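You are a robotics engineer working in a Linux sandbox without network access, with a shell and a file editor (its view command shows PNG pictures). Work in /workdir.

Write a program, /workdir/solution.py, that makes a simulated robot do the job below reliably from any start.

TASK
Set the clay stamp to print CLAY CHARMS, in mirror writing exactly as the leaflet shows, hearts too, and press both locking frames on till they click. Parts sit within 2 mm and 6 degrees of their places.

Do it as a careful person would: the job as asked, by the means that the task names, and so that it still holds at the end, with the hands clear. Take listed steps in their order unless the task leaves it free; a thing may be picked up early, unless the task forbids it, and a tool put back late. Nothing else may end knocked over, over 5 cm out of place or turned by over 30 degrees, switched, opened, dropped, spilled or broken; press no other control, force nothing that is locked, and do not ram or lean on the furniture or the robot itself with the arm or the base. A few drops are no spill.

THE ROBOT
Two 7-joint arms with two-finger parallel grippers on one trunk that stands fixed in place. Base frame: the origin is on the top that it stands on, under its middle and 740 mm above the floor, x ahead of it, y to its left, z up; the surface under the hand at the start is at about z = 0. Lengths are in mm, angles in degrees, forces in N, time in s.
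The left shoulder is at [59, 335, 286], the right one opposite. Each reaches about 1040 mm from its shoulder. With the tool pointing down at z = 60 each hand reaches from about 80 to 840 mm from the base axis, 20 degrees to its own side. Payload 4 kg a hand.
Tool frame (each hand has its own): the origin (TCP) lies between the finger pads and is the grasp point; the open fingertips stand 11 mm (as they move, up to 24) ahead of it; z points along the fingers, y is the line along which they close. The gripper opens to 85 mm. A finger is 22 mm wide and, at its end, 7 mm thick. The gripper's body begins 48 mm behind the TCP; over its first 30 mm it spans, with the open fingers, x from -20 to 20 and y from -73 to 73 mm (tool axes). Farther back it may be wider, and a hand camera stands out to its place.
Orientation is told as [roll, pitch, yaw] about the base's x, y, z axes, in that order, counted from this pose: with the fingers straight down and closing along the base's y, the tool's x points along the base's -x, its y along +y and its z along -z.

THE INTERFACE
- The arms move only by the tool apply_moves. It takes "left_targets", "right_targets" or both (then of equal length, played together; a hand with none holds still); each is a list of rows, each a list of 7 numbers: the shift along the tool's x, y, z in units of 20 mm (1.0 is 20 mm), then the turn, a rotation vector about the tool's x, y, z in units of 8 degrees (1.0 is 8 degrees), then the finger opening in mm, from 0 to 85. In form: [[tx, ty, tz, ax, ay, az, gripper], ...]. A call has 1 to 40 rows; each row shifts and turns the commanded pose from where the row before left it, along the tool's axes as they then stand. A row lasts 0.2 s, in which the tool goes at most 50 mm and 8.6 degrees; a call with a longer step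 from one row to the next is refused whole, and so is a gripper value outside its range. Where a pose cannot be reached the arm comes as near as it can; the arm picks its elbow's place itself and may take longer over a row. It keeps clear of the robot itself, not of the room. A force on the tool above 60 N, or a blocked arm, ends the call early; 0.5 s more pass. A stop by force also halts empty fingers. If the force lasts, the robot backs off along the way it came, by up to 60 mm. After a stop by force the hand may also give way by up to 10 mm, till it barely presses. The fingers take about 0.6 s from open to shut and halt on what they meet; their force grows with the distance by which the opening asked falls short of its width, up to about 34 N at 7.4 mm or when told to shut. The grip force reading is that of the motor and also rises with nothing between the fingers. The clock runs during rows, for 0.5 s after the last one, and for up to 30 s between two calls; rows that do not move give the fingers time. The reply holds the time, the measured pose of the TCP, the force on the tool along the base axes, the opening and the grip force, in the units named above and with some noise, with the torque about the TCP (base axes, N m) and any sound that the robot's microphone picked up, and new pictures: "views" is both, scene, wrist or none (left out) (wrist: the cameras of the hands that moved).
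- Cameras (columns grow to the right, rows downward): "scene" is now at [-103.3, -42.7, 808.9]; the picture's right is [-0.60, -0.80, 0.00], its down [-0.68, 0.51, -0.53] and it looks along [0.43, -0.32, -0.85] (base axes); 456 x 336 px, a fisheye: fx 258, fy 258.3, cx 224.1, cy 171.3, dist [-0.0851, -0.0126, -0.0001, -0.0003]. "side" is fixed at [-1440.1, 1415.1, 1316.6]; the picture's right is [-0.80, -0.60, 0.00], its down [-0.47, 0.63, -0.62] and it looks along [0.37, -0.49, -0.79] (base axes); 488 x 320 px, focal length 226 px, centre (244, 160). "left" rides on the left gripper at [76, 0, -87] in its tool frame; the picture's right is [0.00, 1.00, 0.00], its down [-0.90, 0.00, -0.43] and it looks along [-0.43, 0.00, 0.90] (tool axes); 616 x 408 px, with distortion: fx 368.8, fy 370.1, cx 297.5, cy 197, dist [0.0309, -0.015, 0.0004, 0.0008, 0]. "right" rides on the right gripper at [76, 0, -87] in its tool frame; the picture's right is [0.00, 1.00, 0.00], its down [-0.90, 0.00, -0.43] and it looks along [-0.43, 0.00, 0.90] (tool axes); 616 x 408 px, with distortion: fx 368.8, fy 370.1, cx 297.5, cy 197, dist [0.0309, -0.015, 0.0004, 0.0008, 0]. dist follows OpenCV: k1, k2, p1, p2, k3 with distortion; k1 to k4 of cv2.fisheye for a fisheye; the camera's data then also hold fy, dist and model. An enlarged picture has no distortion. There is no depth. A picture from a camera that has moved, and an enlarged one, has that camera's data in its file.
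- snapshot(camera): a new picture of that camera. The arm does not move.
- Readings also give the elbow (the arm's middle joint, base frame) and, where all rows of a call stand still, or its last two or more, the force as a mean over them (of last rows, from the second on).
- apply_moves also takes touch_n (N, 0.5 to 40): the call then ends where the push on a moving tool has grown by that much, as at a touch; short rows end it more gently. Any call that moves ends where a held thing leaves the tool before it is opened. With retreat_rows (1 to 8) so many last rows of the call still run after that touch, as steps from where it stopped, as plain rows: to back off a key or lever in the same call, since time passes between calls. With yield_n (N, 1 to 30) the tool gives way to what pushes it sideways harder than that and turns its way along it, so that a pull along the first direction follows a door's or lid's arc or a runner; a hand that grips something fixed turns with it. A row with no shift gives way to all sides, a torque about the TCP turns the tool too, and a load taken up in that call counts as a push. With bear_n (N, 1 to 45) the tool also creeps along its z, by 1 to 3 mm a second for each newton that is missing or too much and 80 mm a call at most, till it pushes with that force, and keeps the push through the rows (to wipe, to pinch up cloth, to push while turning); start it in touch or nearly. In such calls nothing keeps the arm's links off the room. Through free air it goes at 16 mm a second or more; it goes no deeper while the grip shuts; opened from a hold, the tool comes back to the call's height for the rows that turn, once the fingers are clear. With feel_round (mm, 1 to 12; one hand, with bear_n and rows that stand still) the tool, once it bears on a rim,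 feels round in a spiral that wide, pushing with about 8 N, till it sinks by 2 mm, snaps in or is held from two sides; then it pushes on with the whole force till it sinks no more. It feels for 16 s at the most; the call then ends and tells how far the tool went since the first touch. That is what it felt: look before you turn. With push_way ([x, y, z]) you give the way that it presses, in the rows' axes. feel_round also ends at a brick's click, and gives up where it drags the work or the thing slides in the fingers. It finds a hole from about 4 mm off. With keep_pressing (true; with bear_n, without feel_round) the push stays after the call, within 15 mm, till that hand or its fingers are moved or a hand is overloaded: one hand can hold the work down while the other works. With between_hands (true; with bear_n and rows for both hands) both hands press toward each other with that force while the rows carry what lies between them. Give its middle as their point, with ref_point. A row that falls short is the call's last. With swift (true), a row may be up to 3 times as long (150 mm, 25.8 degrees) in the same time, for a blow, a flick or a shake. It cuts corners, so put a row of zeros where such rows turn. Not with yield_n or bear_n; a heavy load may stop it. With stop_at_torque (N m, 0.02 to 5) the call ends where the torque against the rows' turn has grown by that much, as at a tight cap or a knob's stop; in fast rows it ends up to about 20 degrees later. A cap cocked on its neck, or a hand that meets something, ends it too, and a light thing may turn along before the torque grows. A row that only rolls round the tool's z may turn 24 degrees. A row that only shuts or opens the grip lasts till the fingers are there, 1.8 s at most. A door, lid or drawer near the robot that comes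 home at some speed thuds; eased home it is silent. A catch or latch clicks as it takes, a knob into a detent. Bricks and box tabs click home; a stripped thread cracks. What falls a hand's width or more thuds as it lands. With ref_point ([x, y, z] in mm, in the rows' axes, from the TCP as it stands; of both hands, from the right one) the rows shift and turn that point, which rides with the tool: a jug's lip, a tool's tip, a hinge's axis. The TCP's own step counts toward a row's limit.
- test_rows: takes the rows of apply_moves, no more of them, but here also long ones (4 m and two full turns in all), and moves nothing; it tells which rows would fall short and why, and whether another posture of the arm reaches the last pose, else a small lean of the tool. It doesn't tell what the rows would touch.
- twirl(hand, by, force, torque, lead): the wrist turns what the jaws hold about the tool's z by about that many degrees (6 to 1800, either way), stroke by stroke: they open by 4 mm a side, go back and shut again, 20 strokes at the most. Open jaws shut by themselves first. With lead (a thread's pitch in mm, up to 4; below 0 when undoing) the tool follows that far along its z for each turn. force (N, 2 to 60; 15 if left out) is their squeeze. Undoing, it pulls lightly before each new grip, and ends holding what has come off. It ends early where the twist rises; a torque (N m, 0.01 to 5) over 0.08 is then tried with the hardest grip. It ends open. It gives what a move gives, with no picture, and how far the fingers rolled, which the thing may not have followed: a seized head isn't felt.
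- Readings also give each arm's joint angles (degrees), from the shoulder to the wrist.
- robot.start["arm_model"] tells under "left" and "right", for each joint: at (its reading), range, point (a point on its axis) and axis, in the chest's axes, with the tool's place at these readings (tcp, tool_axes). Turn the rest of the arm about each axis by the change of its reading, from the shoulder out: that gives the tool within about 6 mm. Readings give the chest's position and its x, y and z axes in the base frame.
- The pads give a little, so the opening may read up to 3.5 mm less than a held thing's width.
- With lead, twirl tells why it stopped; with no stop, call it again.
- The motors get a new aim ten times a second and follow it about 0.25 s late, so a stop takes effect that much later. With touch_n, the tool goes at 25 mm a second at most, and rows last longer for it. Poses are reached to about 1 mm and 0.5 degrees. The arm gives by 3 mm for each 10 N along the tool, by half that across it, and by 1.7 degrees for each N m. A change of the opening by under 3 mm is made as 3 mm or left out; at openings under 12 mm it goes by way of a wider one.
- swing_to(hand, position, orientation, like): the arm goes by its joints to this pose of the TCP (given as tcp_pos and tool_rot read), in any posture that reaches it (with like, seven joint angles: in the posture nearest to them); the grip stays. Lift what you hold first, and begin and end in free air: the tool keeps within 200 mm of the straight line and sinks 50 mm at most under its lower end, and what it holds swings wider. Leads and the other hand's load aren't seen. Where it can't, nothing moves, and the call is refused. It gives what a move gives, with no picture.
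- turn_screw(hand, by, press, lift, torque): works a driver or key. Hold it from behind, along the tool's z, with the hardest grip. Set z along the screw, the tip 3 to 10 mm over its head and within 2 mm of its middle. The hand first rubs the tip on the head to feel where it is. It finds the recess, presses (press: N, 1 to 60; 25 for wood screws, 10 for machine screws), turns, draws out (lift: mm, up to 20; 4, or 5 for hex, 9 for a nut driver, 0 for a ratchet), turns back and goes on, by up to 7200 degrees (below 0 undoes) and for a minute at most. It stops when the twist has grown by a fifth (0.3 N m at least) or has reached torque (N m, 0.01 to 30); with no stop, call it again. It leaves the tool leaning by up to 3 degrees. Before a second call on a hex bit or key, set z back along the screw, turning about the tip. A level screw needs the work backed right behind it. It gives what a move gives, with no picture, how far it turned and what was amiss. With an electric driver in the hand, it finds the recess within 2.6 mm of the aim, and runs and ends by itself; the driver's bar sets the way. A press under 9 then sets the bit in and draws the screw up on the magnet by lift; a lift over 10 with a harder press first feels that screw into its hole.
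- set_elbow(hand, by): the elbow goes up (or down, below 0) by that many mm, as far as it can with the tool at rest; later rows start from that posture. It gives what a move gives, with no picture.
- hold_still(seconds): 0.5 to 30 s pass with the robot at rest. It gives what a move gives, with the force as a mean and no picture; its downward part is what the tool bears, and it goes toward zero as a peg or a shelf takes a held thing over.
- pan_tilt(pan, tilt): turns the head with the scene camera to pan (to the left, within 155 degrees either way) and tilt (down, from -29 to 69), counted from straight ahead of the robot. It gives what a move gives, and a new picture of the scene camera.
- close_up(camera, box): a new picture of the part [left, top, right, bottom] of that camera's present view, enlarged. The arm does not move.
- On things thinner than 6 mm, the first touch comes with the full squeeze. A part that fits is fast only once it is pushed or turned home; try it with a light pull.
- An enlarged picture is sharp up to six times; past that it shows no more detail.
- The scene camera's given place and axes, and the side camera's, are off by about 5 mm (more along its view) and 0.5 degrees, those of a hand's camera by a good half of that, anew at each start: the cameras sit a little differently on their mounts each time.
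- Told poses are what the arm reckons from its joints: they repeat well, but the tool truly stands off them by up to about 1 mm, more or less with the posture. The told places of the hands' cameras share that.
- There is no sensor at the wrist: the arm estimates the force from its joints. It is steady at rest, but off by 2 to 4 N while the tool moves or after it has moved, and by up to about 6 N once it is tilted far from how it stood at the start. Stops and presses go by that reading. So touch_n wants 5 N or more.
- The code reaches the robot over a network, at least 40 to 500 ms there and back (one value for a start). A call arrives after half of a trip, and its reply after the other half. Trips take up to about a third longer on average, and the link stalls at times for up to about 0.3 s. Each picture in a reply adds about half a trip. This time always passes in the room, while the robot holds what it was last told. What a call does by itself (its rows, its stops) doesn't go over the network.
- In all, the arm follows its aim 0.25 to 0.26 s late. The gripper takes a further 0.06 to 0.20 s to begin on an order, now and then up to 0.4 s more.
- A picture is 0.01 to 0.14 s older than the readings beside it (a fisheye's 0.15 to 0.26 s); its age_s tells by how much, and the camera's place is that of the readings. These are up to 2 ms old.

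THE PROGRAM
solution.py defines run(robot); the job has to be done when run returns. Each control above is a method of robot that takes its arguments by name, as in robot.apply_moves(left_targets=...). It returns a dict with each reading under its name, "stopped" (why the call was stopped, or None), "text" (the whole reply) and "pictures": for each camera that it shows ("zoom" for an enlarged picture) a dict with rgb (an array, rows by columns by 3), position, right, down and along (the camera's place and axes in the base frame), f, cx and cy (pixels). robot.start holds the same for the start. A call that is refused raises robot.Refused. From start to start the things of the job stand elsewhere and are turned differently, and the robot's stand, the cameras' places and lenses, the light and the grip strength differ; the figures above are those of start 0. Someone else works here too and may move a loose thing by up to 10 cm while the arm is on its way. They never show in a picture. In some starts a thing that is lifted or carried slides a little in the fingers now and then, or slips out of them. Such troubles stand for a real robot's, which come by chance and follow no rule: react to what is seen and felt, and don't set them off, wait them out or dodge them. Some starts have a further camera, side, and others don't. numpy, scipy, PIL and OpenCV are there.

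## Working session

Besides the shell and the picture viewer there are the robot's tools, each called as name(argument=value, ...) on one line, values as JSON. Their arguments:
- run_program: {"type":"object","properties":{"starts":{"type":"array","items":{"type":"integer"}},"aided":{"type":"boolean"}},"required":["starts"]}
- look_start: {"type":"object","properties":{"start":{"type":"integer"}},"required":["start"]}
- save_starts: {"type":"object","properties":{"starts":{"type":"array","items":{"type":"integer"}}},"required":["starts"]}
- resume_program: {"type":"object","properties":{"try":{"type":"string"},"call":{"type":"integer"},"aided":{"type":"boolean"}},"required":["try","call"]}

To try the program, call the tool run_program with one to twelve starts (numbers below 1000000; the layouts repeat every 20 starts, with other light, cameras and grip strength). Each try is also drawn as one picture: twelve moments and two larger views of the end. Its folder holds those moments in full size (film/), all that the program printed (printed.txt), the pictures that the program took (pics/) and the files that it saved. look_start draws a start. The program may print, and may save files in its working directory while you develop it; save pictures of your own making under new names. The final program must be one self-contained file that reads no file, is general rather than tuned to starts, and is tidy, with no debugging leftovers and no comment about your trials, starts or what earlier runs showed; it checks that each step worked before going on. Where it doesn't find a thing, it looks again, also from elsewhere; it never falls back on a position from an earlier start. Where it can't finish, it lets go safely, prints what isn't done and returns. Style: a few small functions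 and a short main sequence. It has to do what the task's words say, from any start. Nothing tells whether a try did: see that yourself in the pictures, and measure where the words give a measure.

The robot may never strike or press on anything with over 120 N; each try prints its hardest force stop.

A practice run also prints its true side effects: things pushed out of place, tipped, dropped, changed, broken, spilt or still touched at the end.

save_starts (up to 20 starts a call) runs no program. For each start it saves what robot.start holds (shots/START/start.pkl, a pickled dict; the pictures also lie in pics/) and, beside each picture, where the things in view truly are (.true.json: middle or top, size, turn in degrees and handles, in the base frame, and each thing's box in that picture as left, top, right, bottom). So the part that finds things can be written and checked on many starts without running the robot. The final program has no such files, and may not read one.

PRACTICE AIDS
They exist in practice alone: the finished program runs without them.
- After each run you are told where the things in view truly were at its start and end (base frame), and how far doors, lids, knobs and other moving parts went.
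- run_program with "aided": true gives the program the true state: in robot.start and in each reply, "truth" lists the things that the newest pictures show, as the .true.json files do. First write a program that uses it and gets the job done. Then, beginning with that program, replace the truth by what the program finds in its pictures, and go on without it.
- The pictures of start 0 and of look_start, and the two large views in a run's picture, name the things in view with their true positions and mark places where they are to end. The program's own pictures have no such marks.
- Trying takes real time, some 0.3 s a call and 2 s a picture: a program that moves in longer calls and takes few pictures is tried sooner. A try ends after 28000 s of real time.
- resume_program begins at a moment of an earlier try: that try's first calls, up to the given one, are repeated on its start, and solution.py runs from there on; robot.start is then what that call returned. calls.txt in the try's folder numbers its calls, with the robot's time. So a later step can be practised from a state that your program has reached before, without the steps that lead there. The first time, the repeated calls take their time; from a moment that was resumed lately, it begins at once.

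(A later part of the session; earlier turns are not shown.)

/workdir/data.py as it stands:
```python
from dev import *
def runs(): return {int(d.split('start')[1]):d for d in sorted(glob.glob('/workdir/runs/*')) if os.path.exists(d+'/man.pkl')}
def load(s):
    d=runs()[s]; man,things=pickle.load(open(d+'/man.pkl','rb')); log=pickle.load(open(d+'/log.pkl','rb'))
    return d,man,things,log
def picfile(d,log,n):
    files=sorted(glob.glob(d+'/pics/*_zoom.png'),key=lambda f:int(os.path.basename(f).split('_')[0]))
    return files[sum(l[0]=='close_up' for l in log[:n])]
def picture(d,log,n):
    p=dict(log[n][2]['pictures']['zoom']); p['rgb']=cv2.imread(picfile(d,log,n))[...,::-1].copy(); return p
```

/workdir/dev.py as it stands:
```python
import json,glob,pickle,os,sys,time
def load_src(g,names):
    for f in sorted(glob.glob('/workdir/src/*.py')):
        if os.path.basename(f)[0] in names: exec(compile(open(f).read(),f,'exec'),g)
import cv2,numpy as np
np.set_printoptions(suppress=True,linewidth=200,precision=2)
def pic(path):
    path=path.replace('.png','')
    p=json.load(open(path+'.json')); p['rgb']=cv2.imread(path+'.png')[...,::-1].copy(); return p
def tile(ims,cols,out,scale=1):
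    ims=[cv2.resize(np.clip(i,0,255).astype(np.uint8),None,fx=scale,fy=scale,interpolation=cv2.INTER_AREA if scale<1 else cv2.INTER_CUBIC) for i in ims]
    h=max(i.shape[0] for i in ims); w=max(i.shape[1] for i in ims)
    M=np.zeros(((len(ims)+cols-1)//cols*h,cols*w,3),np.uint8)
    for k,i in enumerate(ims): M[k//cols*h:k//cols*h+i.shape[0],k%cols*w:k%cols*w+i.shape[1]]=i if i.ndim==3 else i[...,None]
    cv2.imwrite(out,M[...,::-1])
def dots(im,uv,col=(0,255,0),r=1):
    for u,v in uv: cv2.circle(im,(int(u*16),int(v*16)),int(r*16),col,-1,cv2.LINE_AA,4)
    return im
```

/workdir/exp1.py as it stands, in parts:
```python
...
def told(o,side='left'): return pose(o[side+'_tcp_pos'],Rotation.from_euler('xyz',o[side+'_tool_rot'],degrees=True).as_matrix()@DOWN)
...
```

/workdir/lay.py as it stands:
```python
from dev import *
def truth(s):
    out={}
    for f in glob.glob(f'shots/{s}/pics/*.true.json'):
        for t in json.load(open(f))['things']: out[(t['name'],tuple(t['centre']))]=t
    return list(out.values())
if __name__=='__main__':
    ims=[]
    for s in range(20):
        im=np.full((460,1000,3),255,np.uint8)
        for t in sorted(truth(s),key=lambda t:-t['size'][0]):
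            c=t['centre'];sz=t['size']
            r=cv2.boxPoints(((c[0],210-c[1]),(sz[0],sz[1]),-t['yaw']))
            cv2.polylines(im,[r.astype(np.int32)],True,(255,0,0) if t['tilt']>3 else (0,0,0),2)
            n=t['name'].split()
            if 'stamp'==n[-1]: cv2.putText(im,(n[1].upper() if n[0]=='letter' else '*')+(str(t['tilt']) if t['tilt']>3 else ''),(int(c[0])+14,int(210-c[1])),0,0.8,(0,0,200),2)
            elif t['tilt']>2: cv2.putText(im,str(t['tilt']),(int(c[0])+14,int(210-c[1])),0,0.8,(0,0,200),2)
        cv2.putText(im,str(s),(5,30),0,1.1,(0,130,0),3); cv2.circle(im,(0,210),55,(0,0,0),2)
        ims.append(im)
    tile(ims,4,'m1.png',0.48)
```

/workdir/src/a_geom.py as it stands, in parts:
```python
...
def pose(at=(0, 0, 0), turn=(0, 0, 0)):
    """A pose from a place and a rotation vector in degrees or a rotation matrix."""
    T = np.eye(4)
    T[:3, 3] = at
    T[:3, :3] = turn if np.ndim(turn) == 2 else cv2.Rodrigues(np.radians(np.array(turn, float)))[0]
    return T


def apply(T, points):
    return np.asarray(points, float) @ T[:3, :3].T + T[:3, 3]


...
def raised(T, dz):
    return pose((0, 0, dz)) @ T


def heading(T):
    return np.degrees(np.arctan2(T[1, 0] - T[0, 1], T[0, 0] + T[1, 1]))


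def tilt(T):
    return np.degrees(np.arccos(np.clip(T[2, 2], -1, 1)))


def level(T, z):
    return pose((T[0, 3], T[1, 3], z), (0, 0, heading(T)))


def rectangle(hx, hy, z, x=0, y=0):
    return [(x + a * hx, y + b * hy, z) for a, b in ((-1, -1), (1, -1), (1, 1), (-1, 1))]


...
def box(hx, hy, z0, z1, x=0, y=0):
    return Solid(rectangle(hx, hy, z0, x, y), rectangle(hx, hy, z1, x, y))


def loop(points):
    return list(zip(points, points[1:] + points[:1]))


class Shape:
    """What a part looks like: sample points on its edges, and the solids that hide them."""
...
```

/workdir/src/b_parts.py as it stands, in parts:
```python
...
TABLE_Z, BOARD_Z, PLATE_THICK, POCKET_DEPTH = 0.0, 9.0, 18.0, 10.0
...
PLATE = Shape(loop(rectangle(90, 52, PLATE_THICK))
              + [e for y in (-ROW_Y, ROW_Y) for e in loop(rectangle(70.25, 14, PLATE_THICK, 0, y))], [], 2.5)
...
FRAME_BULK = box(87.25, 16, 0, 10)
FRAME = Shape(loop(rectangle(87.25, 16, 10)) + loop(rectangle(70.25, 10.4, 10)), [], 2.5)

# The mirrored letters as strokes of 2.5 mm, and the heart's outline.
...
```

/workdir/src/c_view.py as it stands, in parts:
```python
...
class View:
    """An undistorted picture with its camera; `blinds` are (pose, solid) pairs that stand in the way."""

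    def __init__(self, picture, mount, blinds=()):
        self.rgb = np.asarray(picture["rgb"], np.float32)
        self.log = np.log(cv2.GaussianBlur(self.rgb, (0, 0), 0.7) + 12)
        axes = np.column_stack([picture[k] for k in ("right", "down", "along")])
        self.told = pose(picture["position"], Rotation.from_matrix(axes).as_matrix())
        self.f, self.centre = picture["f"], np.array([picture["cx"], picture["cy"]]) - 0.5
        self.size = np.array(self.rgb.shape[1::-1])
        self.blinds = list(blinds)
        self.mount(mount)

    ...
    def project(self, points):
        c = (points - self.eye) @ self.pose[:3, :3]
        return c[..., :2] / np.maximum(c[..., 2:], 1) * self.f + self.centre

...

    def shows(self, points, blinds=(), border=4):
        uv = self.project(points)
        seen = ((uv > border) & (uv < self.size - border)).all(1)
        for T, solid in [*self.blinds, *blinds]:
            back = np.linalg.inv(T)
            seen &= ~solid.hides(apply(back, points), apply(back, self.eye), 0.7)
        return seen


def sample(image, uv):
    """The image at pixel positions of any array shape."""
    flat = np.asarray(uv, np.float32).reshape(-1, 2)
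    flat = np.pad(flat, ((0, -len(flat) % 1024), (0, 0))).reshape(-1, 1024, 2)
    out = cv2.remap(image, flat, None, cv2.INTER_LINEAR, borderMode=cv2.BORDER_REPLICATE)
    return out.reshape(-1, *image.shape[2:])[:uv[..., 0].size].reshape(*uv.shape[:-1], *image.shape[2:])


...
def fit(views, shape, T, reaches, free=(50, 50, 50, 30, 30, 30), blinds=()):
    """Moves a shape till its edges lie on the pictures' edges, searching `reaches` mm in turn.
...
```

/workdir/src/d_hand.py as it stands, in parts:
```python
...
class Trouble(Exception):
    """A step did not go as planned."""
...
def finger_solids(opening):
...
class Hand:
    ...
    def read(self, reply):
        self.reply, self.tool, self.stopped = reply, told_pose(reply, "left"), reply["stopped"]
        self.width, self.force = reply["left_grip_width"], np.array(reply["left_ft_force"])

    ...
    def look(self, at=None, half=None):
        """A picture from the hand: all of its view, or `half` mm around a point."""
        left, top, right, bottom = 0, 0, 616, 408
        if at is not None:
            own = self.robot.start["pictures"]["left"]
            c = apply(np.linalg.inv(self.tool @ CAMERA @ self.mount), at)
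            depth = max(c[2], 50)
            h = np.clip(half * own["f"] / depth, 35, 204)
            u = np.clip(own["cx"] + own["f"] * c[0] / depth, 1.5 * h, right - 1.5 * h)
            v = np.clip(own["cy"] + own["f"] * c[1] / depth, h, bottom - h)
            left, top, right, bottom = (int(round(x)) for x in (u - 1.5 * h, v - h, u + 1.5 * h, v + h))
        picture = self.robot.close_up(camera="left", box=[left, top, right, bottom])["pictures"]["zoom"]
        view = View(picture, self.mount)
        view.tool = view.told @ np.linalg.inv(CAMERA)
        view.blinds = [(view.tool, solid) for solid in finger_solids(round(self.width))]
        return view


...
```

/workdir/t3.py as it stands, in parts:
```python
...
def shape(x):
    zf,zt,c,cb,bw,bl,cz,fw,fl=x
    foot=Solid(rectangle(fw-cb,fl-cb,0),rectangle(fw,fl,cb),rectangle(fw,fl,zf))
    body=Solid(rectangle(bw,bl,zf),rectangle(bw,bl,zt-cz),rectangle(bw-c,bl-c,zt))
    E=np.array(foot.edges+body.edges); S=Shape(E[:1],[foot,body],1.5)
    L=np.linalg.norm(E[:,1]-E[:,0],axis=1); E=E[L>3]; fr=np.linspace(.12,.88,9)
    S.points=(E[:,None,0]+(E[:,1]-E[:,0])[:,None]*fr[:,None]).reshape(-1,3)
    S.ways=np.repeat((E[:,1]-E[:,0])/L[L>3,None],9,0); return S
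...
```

View /workdir/m1.png

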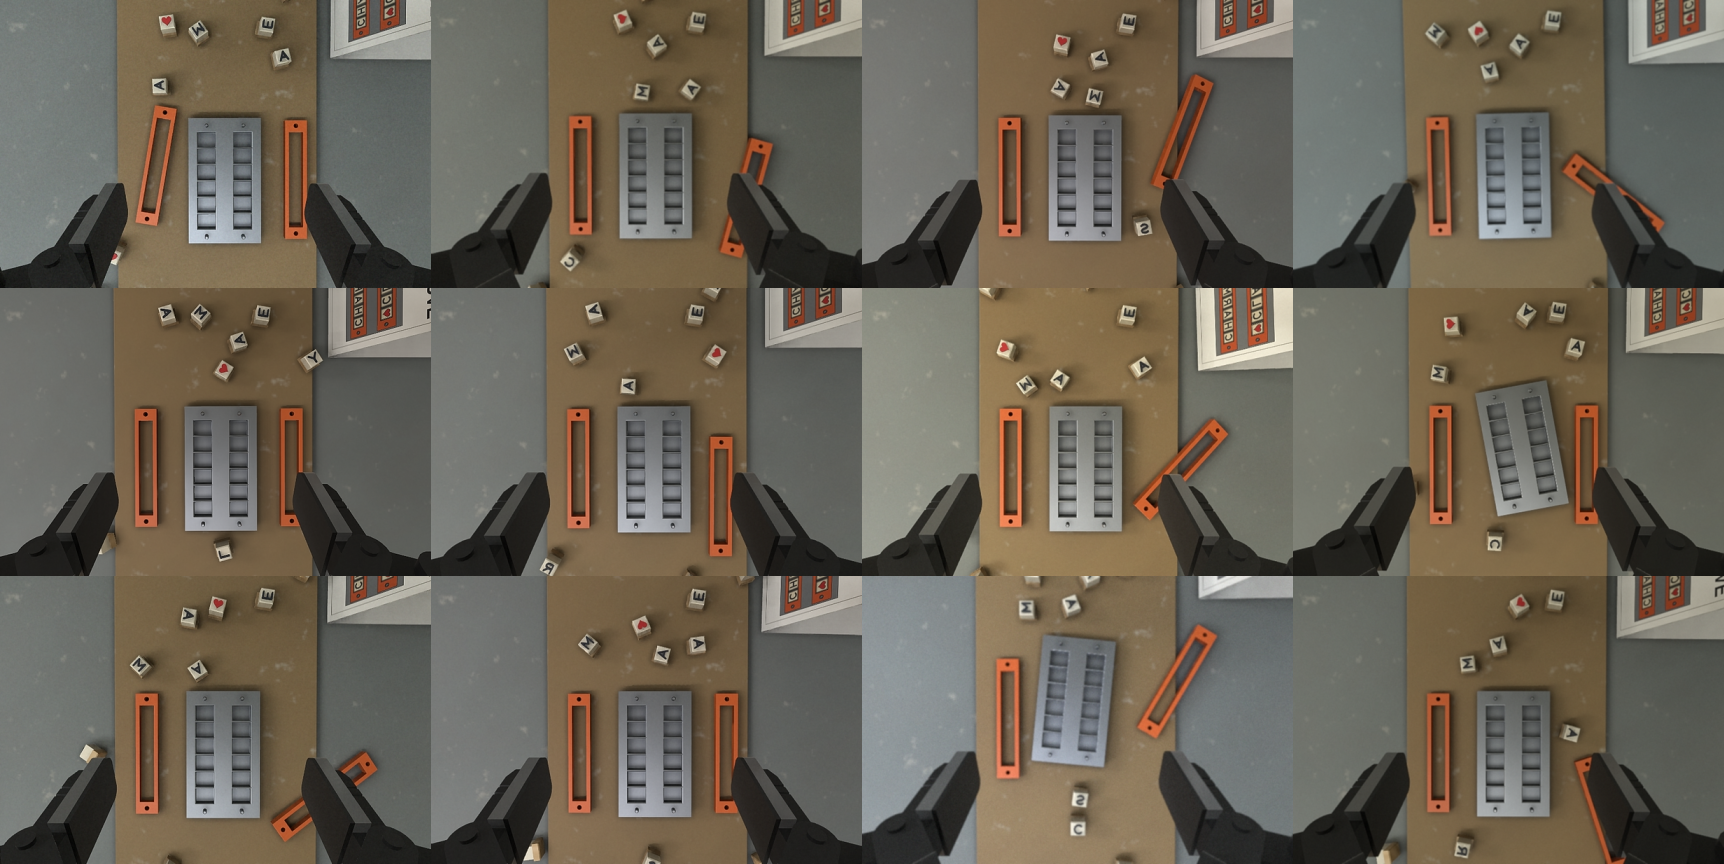

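View /workdir/m2.png

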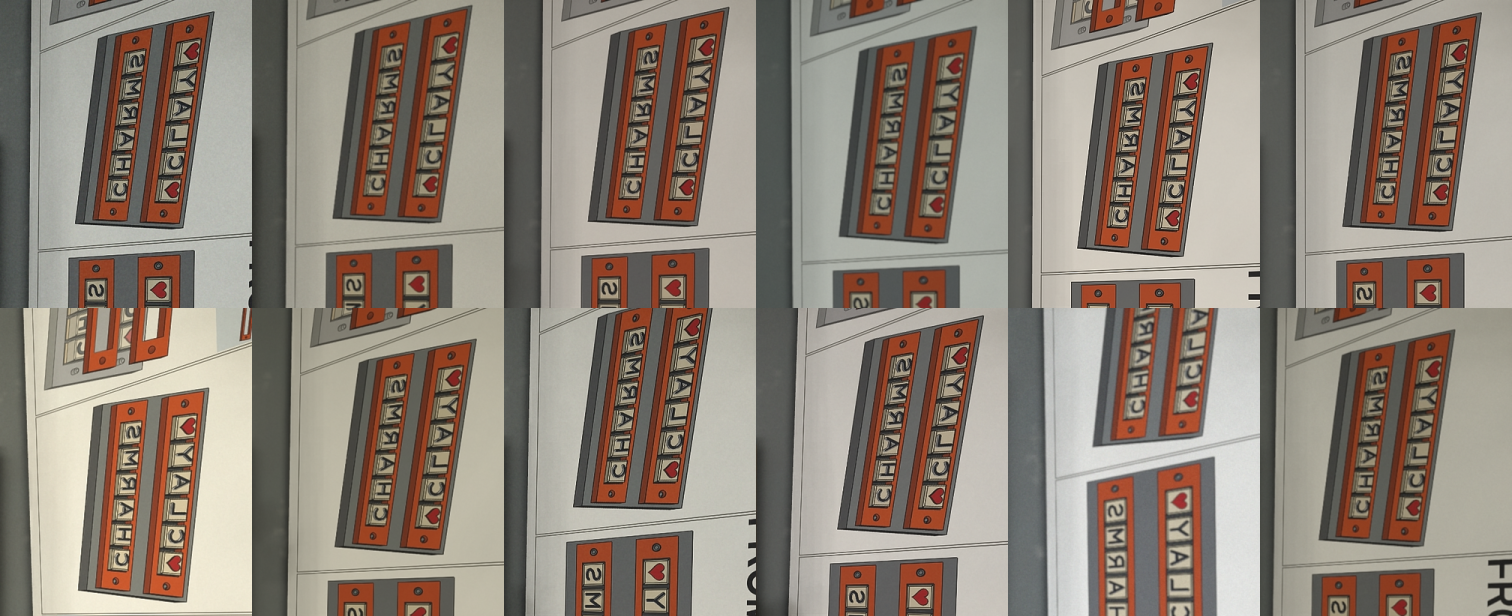

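View /workdir/m3.png

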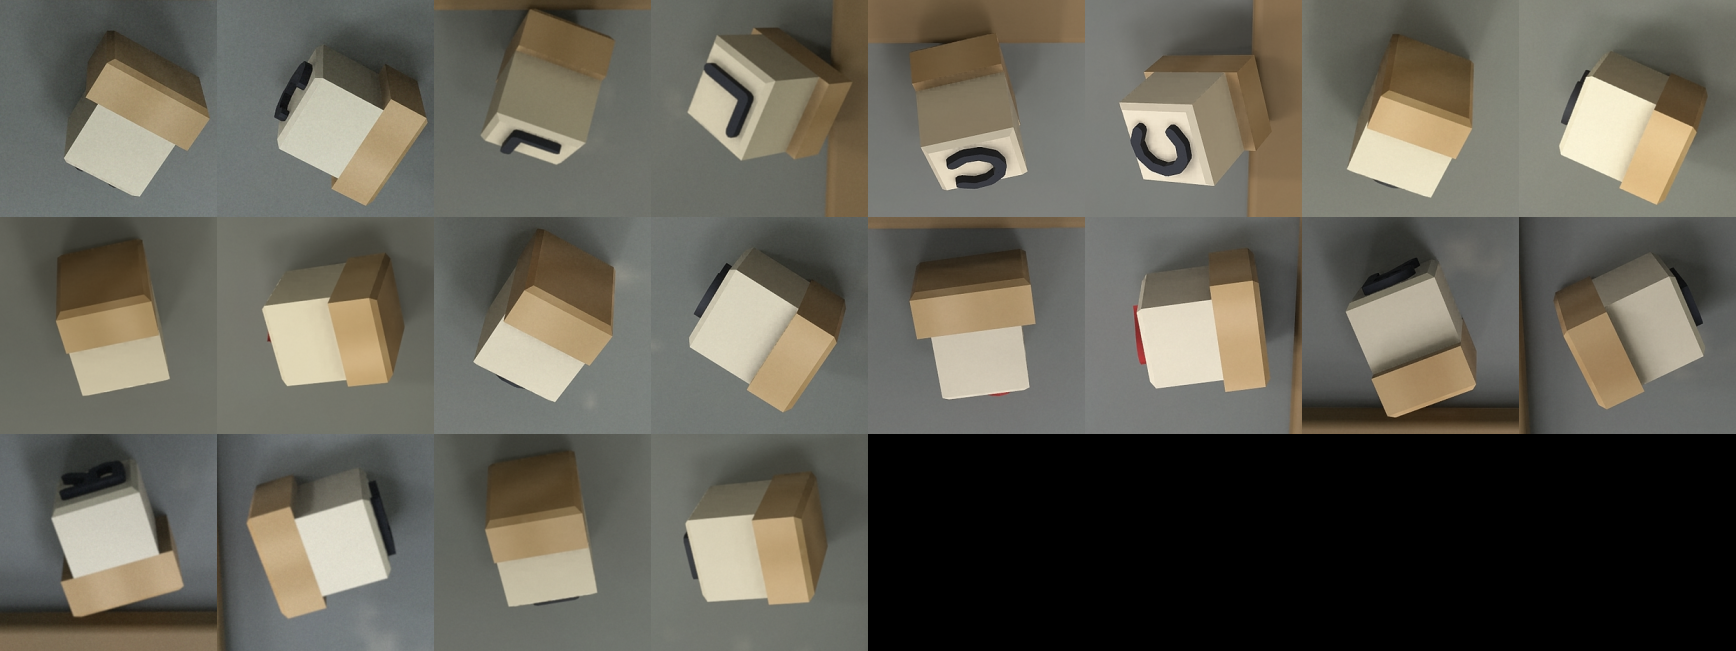

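```bash
cd /workdir && python - <<'E'
s=open('src/c_view.py').read()
s=s.replace('''    """An undistorted picture with its camera; `blinds` are (pose, solid) pairs that stand in the way."""

    def __init__(self, picture, mount, blinds=()):''','''    """An undistorted picture with its camera; `clear` marks the pixels that the fingers leave free."""

    def __init__(self, picture, mount):''')
s=s.replace('''        self.size = np.array(self.rgb.shape[1::-1])
        self.blinds = list(blinds)
''','''        self.clear = np.pad(np.ones(np.subtract(self.rgb.shape[:2], 8), np.uint8), 4)
''')
s=s.replace('''    def shows(self, points, blinds=(), border=4):
        uv = self.project(points)
        seen = ((uv > border) & (uv < self.size - border)).all(1)
        for T, solid in [*self.blinds, *blinds]:
''','''    def cover(self, points):
        """Marks the outline of the points as hidden."""
        outline = cv2.convexHull(np.clip(self.project(points), -9000, 9000).round().astype(np.int32))
        cv2.fillConvexPoly(self.clear, outline, 0)
        cv2.polylines(self.clear, [outline], True, 0, int(self.f / 45))

    def shows(self, points, blinds=()):
        """Which points are in sight; `blinds` are (pose, solid) pairs that may stand in the way."""
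        seen = sample(self.clear, self.project(points)) > 0
        for T, solid in blinds:
''')
open('src/c_view.py','w').write(s)
s=open('src/d_hand.py').read()
s=s.replace('''        view.blinds = [(view.tool, solid) for solid in finger_solids(round(self.width))]
''','''        for solid in finger_solids(round(self.width)):
            view.cover(apply(view.tool, solid.corners))
''')
open('src/d_hand.py','w').write(s)
E
cat >> data.py <<'E'
def mkview(g,d,log,n,mount=None):
    v=g['View'](picture(d,log,n),np.eye(4) if mount is None else mount); v.tool=v.told@np.linalg.inv(g['CAMERA'])
    for solid in g['finger_solids'](round(log[n][2]['left_grip_width'])): v.cover(g['apply'](v.tool,solid.corners))
    return v
E
cat > t7.py <<'E'
from data import *
load_src(globals(),'abcd')
ims=[]
for s in sorted(runs()):
    d,man,things,log=load(s)
    v=mkview(globals(),d,log,[m[0] for m in man if m[1]=='survey'][1])
    def col(v,p,r=4): 
        c=sample(v.rgb,v.project(np.array(p)+np.array([(a,b,0) for a in range(-r,r+1) for b in range(-r,r+1)]))); return np.median(c,0)
    f=lambda c:'(%3d %.2f %.2f)'%(c.mean(),np.log(c[0]/c[2]),np.log(c[0]/c[1]))
    pl=[t for t in things if t['size'][0]==180][0]['centre']; fr=[t for t in things if t['size'][0]==174 and t['centre'][1]>0][0]
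    frp=apply(pose(fr['centre'],(0,0,fr['yaw'])),(74,9,5))
    m=[m for m in man if m[1]=='stamp' and m[3]['tilt']<3][2]; w=mkview(globals(),d,log,m[0]); px=sample(w.rgb,w.project(np.array(m[3]['centre'])+np.array([(a,b,12) for a in range(-7,8) for b in range(-7,8)])))
    o=px.sum(1).argsort()
    print(s,'table',f(col(v,(600,200,0))),f(col(v,(600,-260,0))),'board',f(col(v,(640,105,9))),'plate',f(col(v,(pl[0],pl[1],27))),'frame',f(col(v,frp,1)),'cream',f(px[o[-40:]].mean(0)),'ink',f(px[o[:20]].mean(0)),m[3]['name'][:8],'leaf',f(col(v,(700,-210,10),2)))
    if s in(1,5,7,18): ims.append(v.rgb*1.5*(0.5+0.5*v.clear[...,None])+(1-v.clear[...,None])*np.array([0,0,90]))
tile(ims,2,'m1.png')
E
python t7.py
```

```text
Traceback (most recent call last):
  File "/workdir/t7.py", line 6, in <module>
    v=mkview(globals(),d,log,[m[0] for m in man if m[1]=='survey'][1])
  File "/workdir/data.py", line 13, in mkview
    for solid in g['finger_solids'](round(log[n][2]['left_grip_width'])): v.cover(g['apply'](v.tool,solid.corners))
                                          ~~~~~~~~~^^^^^^^^^^^^^^^^^^^
KeyError: 'left_grip_width'
```

View /workdir/m1.png

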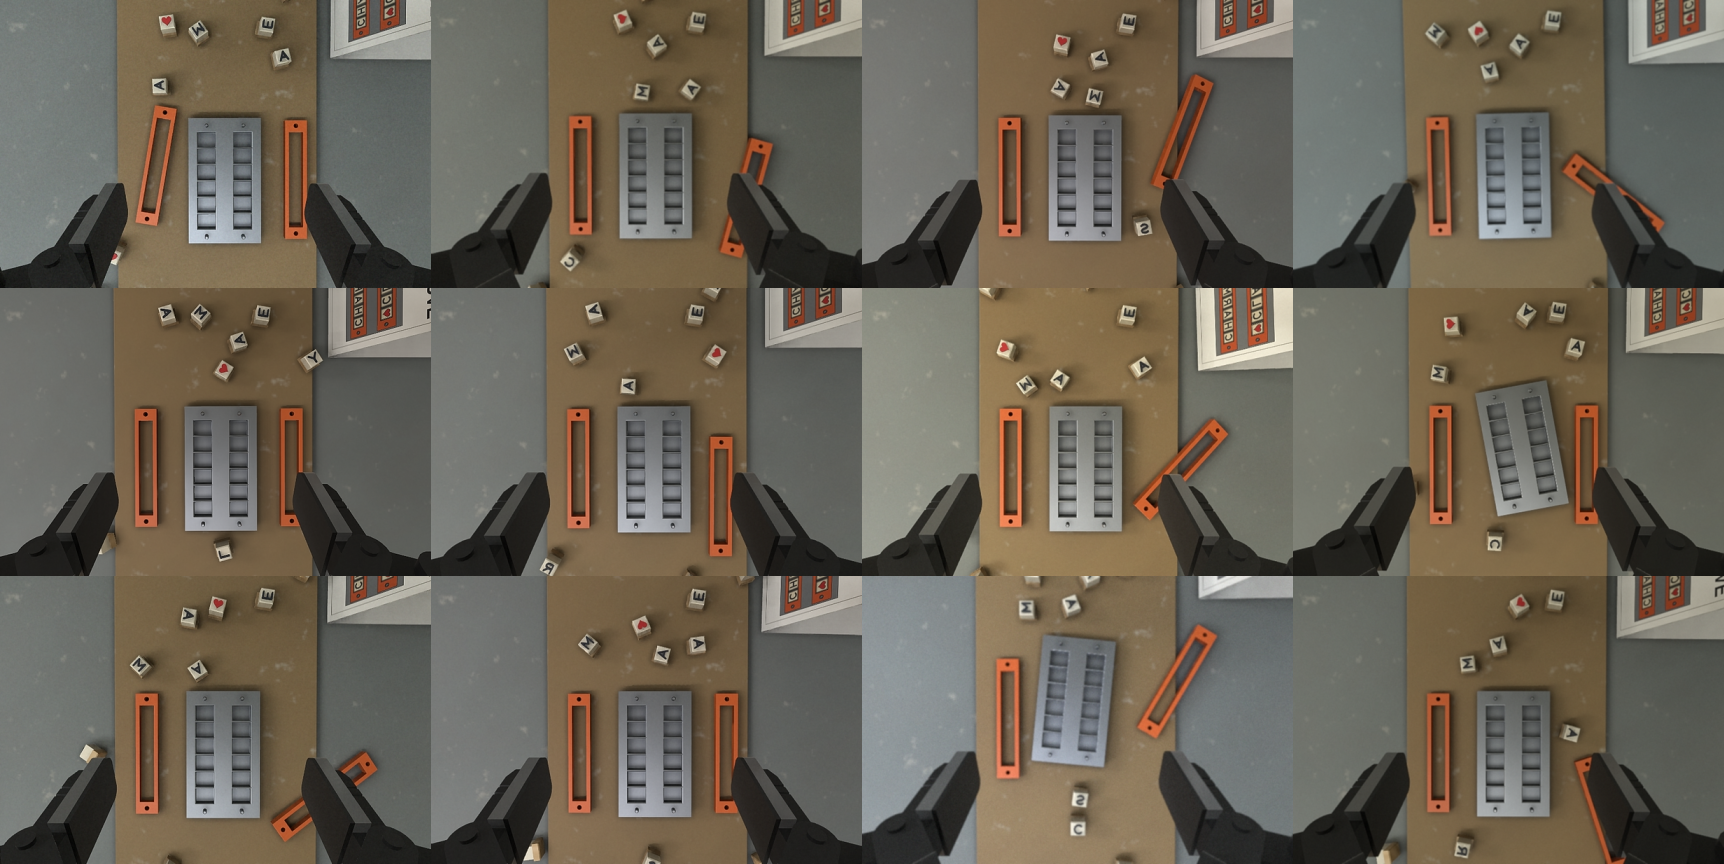

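```bash
cd /workdir && sed -i "s/round(log\[n\]\[2\]\['left_grip_width'\])/round([l[2]['left_grip_width'] for l in log[:n] if 'left_grip_width' in l[2]][-1])/" data.py && python t7.py
```

```text
0 table (120 -0.03 -0.05) ( 95 -0.03 -0.06) board (105 0.47 0.15) plate (146 -0.09 -0.05) frame (114 1.26 0.71) cream (188 0.13 0.02) ink ( 73 1.08 0.97) heart st leaf (167 0.03 -0.01)
1 table (108 0.05 -0.02) ( 84 0.05 -0.03) board ( 96 0.55 0.18) plate (122 -0.00 -0.03) frame (125 1.05 0.63) cream (174 0.21 0.06) ink ( 70 1.25 1.14) heart st leaf (160 0.10 0.02)
2 table (113 0.04 -0.00) ( 87 0.04 -0.01) board (100 0.53 0.19) plate (129 -0.02 -0.00) frame (132 0.99 0.63) cream (173 0.20 0.07) ink ( 70 1.28 1.22) heart st leaf (164 0.09 0.03)
5 table (113 -0.04 -0.07) ( 89 -0.04 -0.07) board ( 99 0.46 0.13) plate (139 -0.09 -0.06) frame (136 0.87 0.54) cream (172 0.13 0.01) ink ( 68 1.13 1.08) heart st leaf (165 0.02 -0.03)
7 table (107 0.03 -0.01) ( 82 0.03 -0.02) board ( 95 0.53 0.20) plate (126 -0.02 -0.00) frame (126 0.97 0.61) cream (202 0.18 0.05) ink ( 43 -0.08 -0.02) letter a leaf (157 0.09 0.03)
9 table (114 0.02 -0.02) ( 90 0.02 -0.03) board ( 99 0.53 0.19) plate (134 -0.04 -0.01) frame (134 0.91 0.58) cream (174 0.19 0.06) ink ( 69 1.04 0.79) heart st leaf (154 0.07 0.02)
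13 table (136 0.07 -0.01) (101 0.08 -0.02) board (118 0.57 0.19) plate (148 0.03 -0.01) frame (153 1.01 0.58) cream (212 0.22 0.06) ink ( 91 1.07 0.88) heart st leaf (198 0.12 0.03)
14 table (112 0.08 -0.01) ( 87 0.08 -0.02) board ( 99 0.58 0.19) plate (118 0.03 -0.01) frame (132 0.99 0.61) cream (178 0.24 0.07) ink ( 68 1.28 1.12) heart st leaf (155 0.12 0.02)
15 table (112 0.01 -0.03) ( 88 0.00 -0.04) board ( 98 0.49 0.16) plate (135 -0.06 -0.04) frame (135 0.91 0.58) cream (191 0.17 0.04) ink ( 74 1.19 1.13) heart st leaf (165 0.06 0.01)
17 table (112 0.01 -0.01) ( 88 0.00 -0.03) board ( 98 0.50 0.18) plate (134 -0.05 -0.01) frame (135 0.94 0.61) cream (180 0.17 0.06) ink ( 72 1.20 1.14) heart st leaf (163 0.06 0.02)
18 table (144 -0.08 -0.06) (109 -0.05 -0.05) board (126 0.43 0.15) plate (136 -0.10 -0.05) frame (154 0.91 0.59) cream (202 0.11 0.02) ink ( 50 -0.24 -0.09) letter y leaf ( 96 -0.04 -0.04)
19 table (105 0.05 -0.02) ( 81 0.04 -0.04) board ( 92 0.55 0.18) plate (124 -0.02 -0.02) frame (124 0.94 0.58) cream (149 0.22 0.06) ink ( 60 1.14 0.91) heart st leaf (154 0.11 0.02)
```

```bash
cd /workdir && python - <<'E'
s=open('src/b_parts.py').read()
s=s.replace('''FRAME = Shape(loop(rectangle(87.25, 16, 10)) + loop(rectangle(70.25, 10.4, 10)), [], 2.5)
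''','''FRAME = Shape(FRAME_BULK.edges + box(70.25, 10.4, 0, 10).edges,
              [b for s in (-1, 1) for b in (box(87.25, 2.8, 0, 10, 0, 13.2 * s), box(8.5, 16, 0, 10, 78.75 * s))], 2.5)

BOARD_BULK = box(400, 150, 0, BOARD_Z)
BOARD = Shape(loop(rectangle(400, 150, BOARD_Z)), [], 10)
''')
open('src/b_parts.py','w').write(s)
E
cat > src/e_find.py <<'E'


# ---------------------------------------------------------------- finding things in pictures

AREA_LOW, AREA_HIGH = np.array([0, -390]), np.array([1080, 400])
CELLS = np.mgrid[AREA_LOW[0]:AREA_HIGH[0]:2, AREA_LOW[1]:AREA_HIGH[1]:2].transpose(1, 2, 0).astype(float)

# Warmth (log of red over blue) beside that of the grey table.
CREAM, TAN = 0.16, 0.5


def warmth(log):
    return log[..., 0] - log[..., 2]


def ramp(x, zero, one):
    return np.clip((x - zero) / (one - zero), 0, 1).astype(np.float32)


def top_view(views, z):
    """The plane at height z in log colours, each cell from the steepest view of it; nan where unseen."""
    points = np.dstack([CELLS, np.full(CELLS.shape[:2], z)])
    out, nearest = np.full(points.shape, np.nan, np.float32), np.full(points.shape[:2], np.inf)
    for view in views:
        distance = np.linalg.norm(CELLS - view.eye[:2], axis=2)
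        better = view.shows(points) & (distance < nearest)
        out[better], nearest[better] = sample(view.log, view.project(points[better])), distance[better]
    return out


def best_place(likeness, rings, turns):
    """The place and turn at which nested rectangles (half sizes and weight) match a map best."""
    n = int(np.hypot(*rings[0][:2]) / 2) + 1
    grid, best = np.mgrid[-n:n + 1, -n:n + 1].transpose(1, 2, 0) * 2.0, []
    for turn in turns:
        x, y = np.abs(grid @ pose(turn=(0, 0, turn))[:2, :2]).transpose(2, 0, 1)
        kernel = np.zeros(x.shape, np.float32)
        for hx, hy, weight in rings:
            kernel[(x <= hx) & (y <= hy)] = weight
        kernel /= np.where(kernel > 0, kernel[kernel > 0].sum(), -kernel[kernel < 0].sum())
        score = cv2.filter2D(np.nan_to_num(likeness), -1, kernel, borderType=cv2.BORDER_CONSTANT)
        best.append((score.max(), turn, *CELLS.reshape(-1, 2)[score.argmax()]))
    score, turn, x, y = max(best)
    return pose((x, y, 0), (0, 0, turn)), score


def covered(T, hx, hy):
    """The map's cells under a rectangle."""
    return (np.abs((CELLS - T[:2, 3]) @ level(T, 0)[:2, :2]) < (hx, hy)).all(2)


def boardlike(top, grey):
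    return ramp(np.abs(warmth(top) - grey - TAN), 0.3, 0.12)


def find_board(views, grey):
    T, score = best_place(boardlike(top_view(views, BOARD_Z), grey), [(416, 166, -1), (400, 150, 1), (380, 130, 0)],
                          np.arange(-20, 21, 2))
    if score < 0.3:
        raise Trouble("the board is not in sight")
    return level(fit(views, BOARD, T, (10, 6, 4, 3), (30, 30, 0.1, 0.01, 0.01, 5))[0], TABLE_Z)


def find_leaflet(views, grey):
    """The corner of the leaflet's easel that is nearest to the work; the easel lies beyond and right of it."""
    top = top_view(views, TABLE_Z)
    white = (top[..., 1] > np.nanmedian(top[..., 1]) + 0.18) & (np.abs(warmth(top) - grey - 0.06) < 0.06)
    white = cv2.morphologyEx((white & (CELLS[..., 1] < -150)).astype(np.uint8), cv2.MORPH_OPEN, np.ones((3, 3)))
    _, labels, stats, _ = cv2.connectedComponentsWithStats(white)
    paper = CELLS[white.astype(bool) & (np.maximum(*stats[:, 2:4].T) > 40)[labels]]
    return np.array([paper[:, 0].min(), paper[:, 1].max()]) if len(paper) else np.array([np.inf, -np.inf])


def on_leaflet(xy, corner):
    return (xy[..., 0] > corner[0] - 4) & (xy[..., 1] < corner[1] + 4)


def find_plate(views, grey):
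    top = top_view(views, BOARD_Z + PLATE_THICK)
    T, score = best_place(1 - boardlike(top, grey), [(102, 64, -1), (90, 52, 1)], np.arange(90, 270, 4))
    if score < 0.4:
        raise Trouble("the plate is not in sight")
    return level(fit(views, PLATE, raised(T, BOARD_Z), (6, 4, 3, 2), (10, 10, 0.1, 0.01, 0.01, 5))[0], BOARD_Z)


def find_frames(views, grey, leaflet):
    top, frames = top_view(views, BOARD_Z + 8), []
    orange = ramp(warmth(top) - grey, 0.62, 0.8) * ramp(top[..., 0] - top[..., 1], 0.3, 0.45)
    orange[on_leaflet(CELLS, leaflet)] = 0
    for _ in range(2):
        T, score = best_place(orange, [(97, 25, -1), (87, 16, 1), (68, 8, -1)], np.arange(-90, 90, 3))
        orange[covered(T, 93, 21)] = 0
        if score > 0.25:
            tries = [fit(views, FRAME, raised(T, z), (5, 4, 3, 2, 2), (10, 10, 8, 5, 5, 4)) for z in (6, 30)]
            frames.append(max(tries, key=lambda t: t[1])[0])
    return frames


def stamp_spots(views, grey, leaflet):
    """Places where something cream of about a stamp's size lies."""
    top = top_view(views, 28)
    bright = ramp(top[..., 1] - np.nanmedian(top[..., 1][boardlike(top, grey) > 0.5]), 0.15, 0.4)
    cream = np.nan_to_num(bright * ramp(np.abs(warmth(top) - grey - CREAM - 0.02), 0.15, 0.08))
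    cream[on_leaflet(CELLS, leaflet)] = 0
    score, spots = cv2.GaussianBlur(cream, (0, 0), 3), []
    while score.max() > 0.13 and len(spots) < 30:
        xy = CELLS.reshape(-1, 2)[score.argmax()]
        print(round(float(score.max()),2),end=' ')
        spots.append(np.r_[xy, 28])
        score[np.linalg.norm(CELLS - xy, axis=2) < 19] = 0
    return spots
E
cat > t8.py <<'E'
from data import *
load_src(globals(),'abcde')
import lay
for s in sorted(runs()):
    d,man,things,log=load(s); t0=time.time()
    things=things+[t for t in lay.truth(s) if not any(u['name']==t['name'] and np.linalg.norm(np.subtract(u['centre'],t['centre']))<5 for u in things)]
    views=[mkview(globals(),d,log,m[0]) for m in man if m[1]=='survey']
    grey=np.nanpercentile(warmth(top_view(views,0)),30)
    b=find_board(views,grey); lf=find_leaflet(views,grey); p=find_plate(views,grey); fr=find_frames(views,grey,lf); sp=stamp_spots(views,grey,lf)
    def err(T,size,h):
        c=apply(T,(0,0,h)); ts=[t for t in things if t['size'][0]==size]
        if not ts: return '?'
        t=min(ts,key=lambda t:np.linalg.norm(c-t['centre'])); return '%s %.1f t%.0f/%d'%((c-t['centre']).round(1),(heading(T)-t['yaw']+90)%180-90,tilt(T),t['tilt'])
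    print('\n',s,'grey %.2f'%grey,'board',err(b,800,4.5),'leaf',lf,'plate',err(p,180,13),'frames',[err(f,174,5) for f in fr],'%.1fs'%(time.time()-t0))
    st=[t for t in things if t['size'][0]==20]
    print('   missed',[t['centre'] for t in st if min(np.linalg.norm(q[:2]-t['centre'][:2]) for q in sp)>12],'extra',[q[:2] for q in sp if min(np.linalg.norm(q[:2]-t['centre'][:2]) for t in st)>12])
E
python t8.py
```

```text
0.71 0.63 0.59 0.56 0.53 0.53 0.49 0.44 0.44 0.39 0.38 0.37 0.37 0.34 0.23 0.18 0.18 0.18 0.16 0.16 0.16 0.16 0.14 0.14 0.14 0.14 0.14 0.14 0.14 0.13 
 0 grey -0.03 board [-3.  -3.8 -0.5] -0.0 t0/0 leaf [ 646. -206.] plate [-1.6 -2.4 -0. ] -0.1 t0/0 frames ['[-2.2 -2.7 -2.1] 0.2 t1/0', '[-2.3 -2.1 -3.8] 0.1 t1/0'] 8.2s
   missed [] extra [array([ 666., -198.]), array([ 686., -198.]), array([ 730., -198.]), array([ 758., -198.]), array([ 706., -198.]), array([174.,  78.]), array([ 936., -200.]), array([ 778., -200.]), array([376., 126.]), array([ 876., -200.]), array([618.,  44.]), array([ 854., -200.]), array([148.,  20.]), array([ 916., -200.]), array([ 896., -200.]), array([ 804., -198.])]
0.77 0.61 0.59 0.58 0.56 0.55 0.51 0.51 0.46 0.44 0.41 0.41 0.4 0.36 0.21 0.19 0.19 0.18 0.18 0.18 0.18 0.17 0.17 0.16 0.16 0.16 0.16 0.15 0.14 0.14 
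 1 grey 0.04 board [ 2.9 -1.6 -0.5] 0.3 t0/0 leaf [ 646. -210.] plate [ 3.6 -0.1  0. ] 0.3 t0/0 frames ['[ 4.9  1.1 -4.6] 0.3 t8/0', '[ 4.1 -1.6 -6.2] -0.7 t2/0'] 8.7s
   missed [] extra [array([ 282., -176.]), array([ 936., -202.]), array([ 792., -202.]), array([ 772., -202.]), array([ 812., -202.]), array([ 662., -202.]), array([ 740., -202.]), array([ 706., -202.]), array([ 836., -202.]), array([ 916., -202.]), array([ 896., -202.]), array([ 856., -202.]), array([614., -96.]), array([ 876., -202.]), array([254.,  86.])]
0.68 0.62 0.57 0.56 0.56 0.52 0.48 0.46 0.42 0.41 0.41 0.4 0.38 0.37 0.22 0.21 0.2 0.2 0.19 0.18 0.18 0.18 0.18 0.18 0.17 0.17 0.17 0.16 0.15 0.14 
 2 grey 0.03 board [ 1.6 -2.  -0.5] 0.3 t0/0 leaf [ 646. -214.] plate [ 2.4 -1.7  0. ] 0.1 t0/0 frames ['[ 1.8 -0.6 -2.4] 0.1 t6/0', '[ 2.8 -2.9 -6.1] 0.0 t1/10'] 9.7s
   missed [] extra [array([ 940., -206.]), array([ 804., -206.]), array([ 668., -206.]), array([ 920., -206.]), array([ 836., -206.]), array([ 856., -206.]), array([ 900., -206.]), array([ 784., -206.]), array([ 180., -160.]), array([ 880., -206.]), array([ 742., -206.]), array([ 694., -206.]), array([ 764., -206.]), array([ 722., -206.]), array([284.,  90.]), array([ 678., -106.])]
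0.71 0.63 0.61 0.57 0.52 0.51 0.51 0.5 0.43 0.4 0.39 0.37 0.34 0.3 0.22 0.21 0.21 0.2 0.2 0.2 0.19 0.19 0.18 0.18 0.17 0.17 0.17 0.16 0.16 0.16 
 5 grey -0.04 board [ 3.  -1.  -0.5] 0.6 t0/0 leaf [ 642. -210.] plate [ 0.7 -0.5 -0. ] 0.2 t0/0 frames ['[ 0.7 -0.4 -2.9] 0.3 t2/0', '[ 1.1 -0.8 -4.8] -0.3 t2/6'] 9.2s
   missed [] extra [array([ 812., -202.]), array([ 832., -202.]), array([ 852., -202.]), array([ 936., -202.]), array([ 792., -202.]), array([ 872., -202.]), array([ 912., -202.]), array([ 758., -202.]), array([ 892., -202.]), array([ 738., -202.]), array([468., 126.]), array([ 646., -204.]), array([ 666., -204.]), array([292., 124.]), array([ 176., -138.]), array([ 718., -202.])]
0.63 0.55 0.55 0.53 0.52 0.47 0.46 0.44 0.43 0.43 0.41 0.4 0.38 0.35 0.21 0.21 0.2 0.19 0.19 0.19 0.19 0.19 0.18 0.18 0.18 0.18 0.17 0.17 0.16 0.15 
 7 grey 0.03 board [-4.3  0.2 -0.5] -0.0 t0/0 leaf [ 634. -204.] plate [-2.8  2.3  0. ] -0.0 t0/0 frames ['[-2.4  2.3 -4.6] 0.2 t1/0', '[-2.3  2.3 -3.7] -0.1 t1/0'] 7.6s
   missed [] extra [array([ 678., -196.]), array([ 936., -196.]), array([ 780., -196.]), array([ 658., -196.]), array([ 916., -196.]), array([ 698., -196.]), array([ 800., -196.]), array([124., -90.]), array([ 896., -196.]), array([ 842., -196.]), array([ 756., -196.]), array([ 820., -196.]), array([ 872., -196.]), array([ 736., -196.]), array([ 674., -102.])]
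0.73 0.61 0.58 0.57 0.55 0.52 0.51 0.49 0.44 0.44 0.42 0.4 0.37 0.33 0.25 0.17 0.17 0.16 0.15 0.15 0.15 0.15 0.14 0.14 0.14 0.14 0.14 0.13 0.13 
 9 grey 0.02 board [-3.4 -1.  -0.5] 0.1 t0/0 leaf [ 646. -212.] plate [-2.7 -0.8  0. ] 0.1 t0/0 frames ['[-2.8 -0.1 -3.2] 0.7 t3/0', '[-2.2 -0.9  0.1] -0.4 t1/0'] 8.4s
   missed [] extra [array([ 220., -122.]), array([ 636., -142.]), array([ 788., -204.]), array([ 676., -204.]), array([192., 104.]), array([ 768., -204.]), array([254., -86.]), array([ 940., -204.]), array([ 656., -204.]), array([ 702., -204.]), array([ 808., -204.]), array([ 302., -110.]), array([ 672., -106.]), array([ 854., -204.]), array([ 732., -204.])]
0.62 0.6 0.57 0.52 0.49 0.48 0.48 0.48 0.47 0.44 0.42 0.38 0.36 0.33 0.19 0.18 0.16 0.15 0.15 0.14 0.14 
 13 grey 0.07 board [-5.4 -4.  -0.5] -0.1 t0/0 leaf [ 614. -204.] plate [-3.8 -2.1  0. ] -0.2 t0/0 frames ['[-3.3 -2.2 -3.5] -0.3 t2/0', '[-4.2 -3.6 -3.6] -0.7 t6/7'] 8.9s
   missed [] extra [array([ 624., -130.]), array([ 288., -180.]), array([96., 24.]), array([ 938., -196.]), array([576.,  34.]), array([ 880., -198.]), array([ 268., -182.])]
0.65 0.65 0.65 0.59 0.56 0.54 0.48 0.48 0.46 0.45 0.43 0.39 0.38 0.35 0.18 0.15 0.15 0.14 0.14 0.14 0.13 0.13 0.13 
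 14 grey 0.07 board [ 3.9 -3.1 -0.5] 0.1 t0/0 leaf [ 640. -212.] plate [ 1.7 -1.6  0. ] 0.6 t0/0 frames ['[ 2.  -1.6 -2.8] 0.0 t1/0', '[ 1.8 -1.8 -1.9] 0.4 t2/0'] 9.9s
   missed [] extra [array([450., 110.]), array([ 782., -204.]), array([ 722., -204.]), array([ 660., -204.]), array([ 936., -206.]), array([ 702., -204.]), array([ 762., -204.]), array([264., -90.]), array([ 742., -204.])]
0.68 0.66 0.64 0.6 0.6 0.55 0.53 0.48 0.46 0.4 0.38 0.38 0.37 0.37 0.2 0.2 0.19 0.18 0.18 0.18 0.18 0.17 0.17 0.17 0.17 0.16 0.16 0.16 0.15 0.15 
 15 grey 0.00 board [ 2.8  0.3 -0.5] 0.0 t0/0 leaf [ 646. -202.] plate [1.7 0.  0. ] -0.1 t0/0 frames ['[ 2.3  1.  -0.8] 0.7 t3/0', '[ 0.7 -0.8 -3.1] -0.1 t1/6'] 8.1s
   missed [] extra [array([ 226., -120.]), array([ 686., -194.]), array([ 222., -164.]), array([ 762., -194.]), array([110.,  32.]), array([196., 106.]), array([ 826., -196.]), array([ 800., -194.]), array([ 706., -194.]), array([ 846., -196.]), array([ 726., -194.]), array([ 936., -196.]), array([120., -60.]), array([ 204., -152.]), array([ 902., -196.]), array([ 666., -194.])]
0.72 0.72 0.63 0.61 0.57 0.55 0.53 0.46 0.42 0.42 0.42 0.42 0.4 0.31 0.23 0.17 0.17 0.15 0.15 0.14 0.14 0.13 
 17 grey 0.01 board [ 0.6 -1.8 -0.5] 0.1 t0/0 leaf [ 646. -206.] plate [ 0.8 -2.   0. ] 0.1 t0/0 frames ['[ 0.3 -1.8 -0.8] 0.1 t1/0', '[ 1.3 -3.2 -3.1] -0.6 t3/0'] 9.8s
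   missed [] extra [array([ 730., -190.]), array([112., 106.]), array([ 756., -200.]), array([ 662., -198.]), array([ 706., -200.]), array([ 676., -108.]), array([ 682., -198.]), array([108., -86.])]
0.78 0.68 0.67 0.64 0.56 0.48 0.47 0.46 0.46 0.43 0.41 0.41 0.36 0.35 0.33 0.32 0.32 0.31 0.29 0.29 0.26 0.23 0.22 0.21 0.2 0.2 0.17 0.13 
 18 grey -0.06 board [ 4.6  1.2 -0.5] 0.1 t0/0 leaf [ 688. -214.] plate [2.9 1.6 0. ] 0.5 t0/0 frames ['[3.4 1.3 4.5] -0.6 t10/0', '[ 3.   1.8 -1. ] 0.1 t1/0'] 5.9s
   missed [] extra [array([ 936., -206.]), array([ 868., -206.]), array([ 914., -206.]), array([ 848., -206.]), array([ 894., -206.]), array([ 828., -206.]), array([ 808., -206.]), array([ 788., -206.]), array([ 746., -206.]), array([ 726., -206.]), array([ 768., -206.]), array([182., -44.]), array([ 272., -118.]), array([ 728., -104.])]
0.71 0.71 0.67 0.66 0.6 0.5 0.5 0.5 0.49 0.48 0.43 0.4 0.38 0.35 0.25 0.24 0.23 0.23 0.2 0.2 0.19 0.19 0.19 0.18 0.18 0.18 0.17 0.16 0.16 0.15 
 19 grey 0.04 board [-0.3 -0.9 -0.5] 0.0 t0/0 leaf [ 644. -196.] plate [0.9 0.9 0. ] -0.0 t0/0 frames ['[ 0.7  0.8 -2.7] 0.0 t0/0', '[ 0.3  0.3 -2.9] 0.1 t2/0'] 10.7s
   missed [] extra [array([ 224., -118.]), array([ 674., -188.]), array([ 694., -188.]), array([ 654., -188.]), array([198.,  56.]), array([ 758., -188.]), array([ 786., -188.]), array([ 732., -188.]), array([188., -98.]), array([ 844., -188.]), array([196., 108.]), array([ 806., -188.]), array([ 864., -188.]), array([ 898., -190.]), array([116., -68.]), array([ 918., -190.])]
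```

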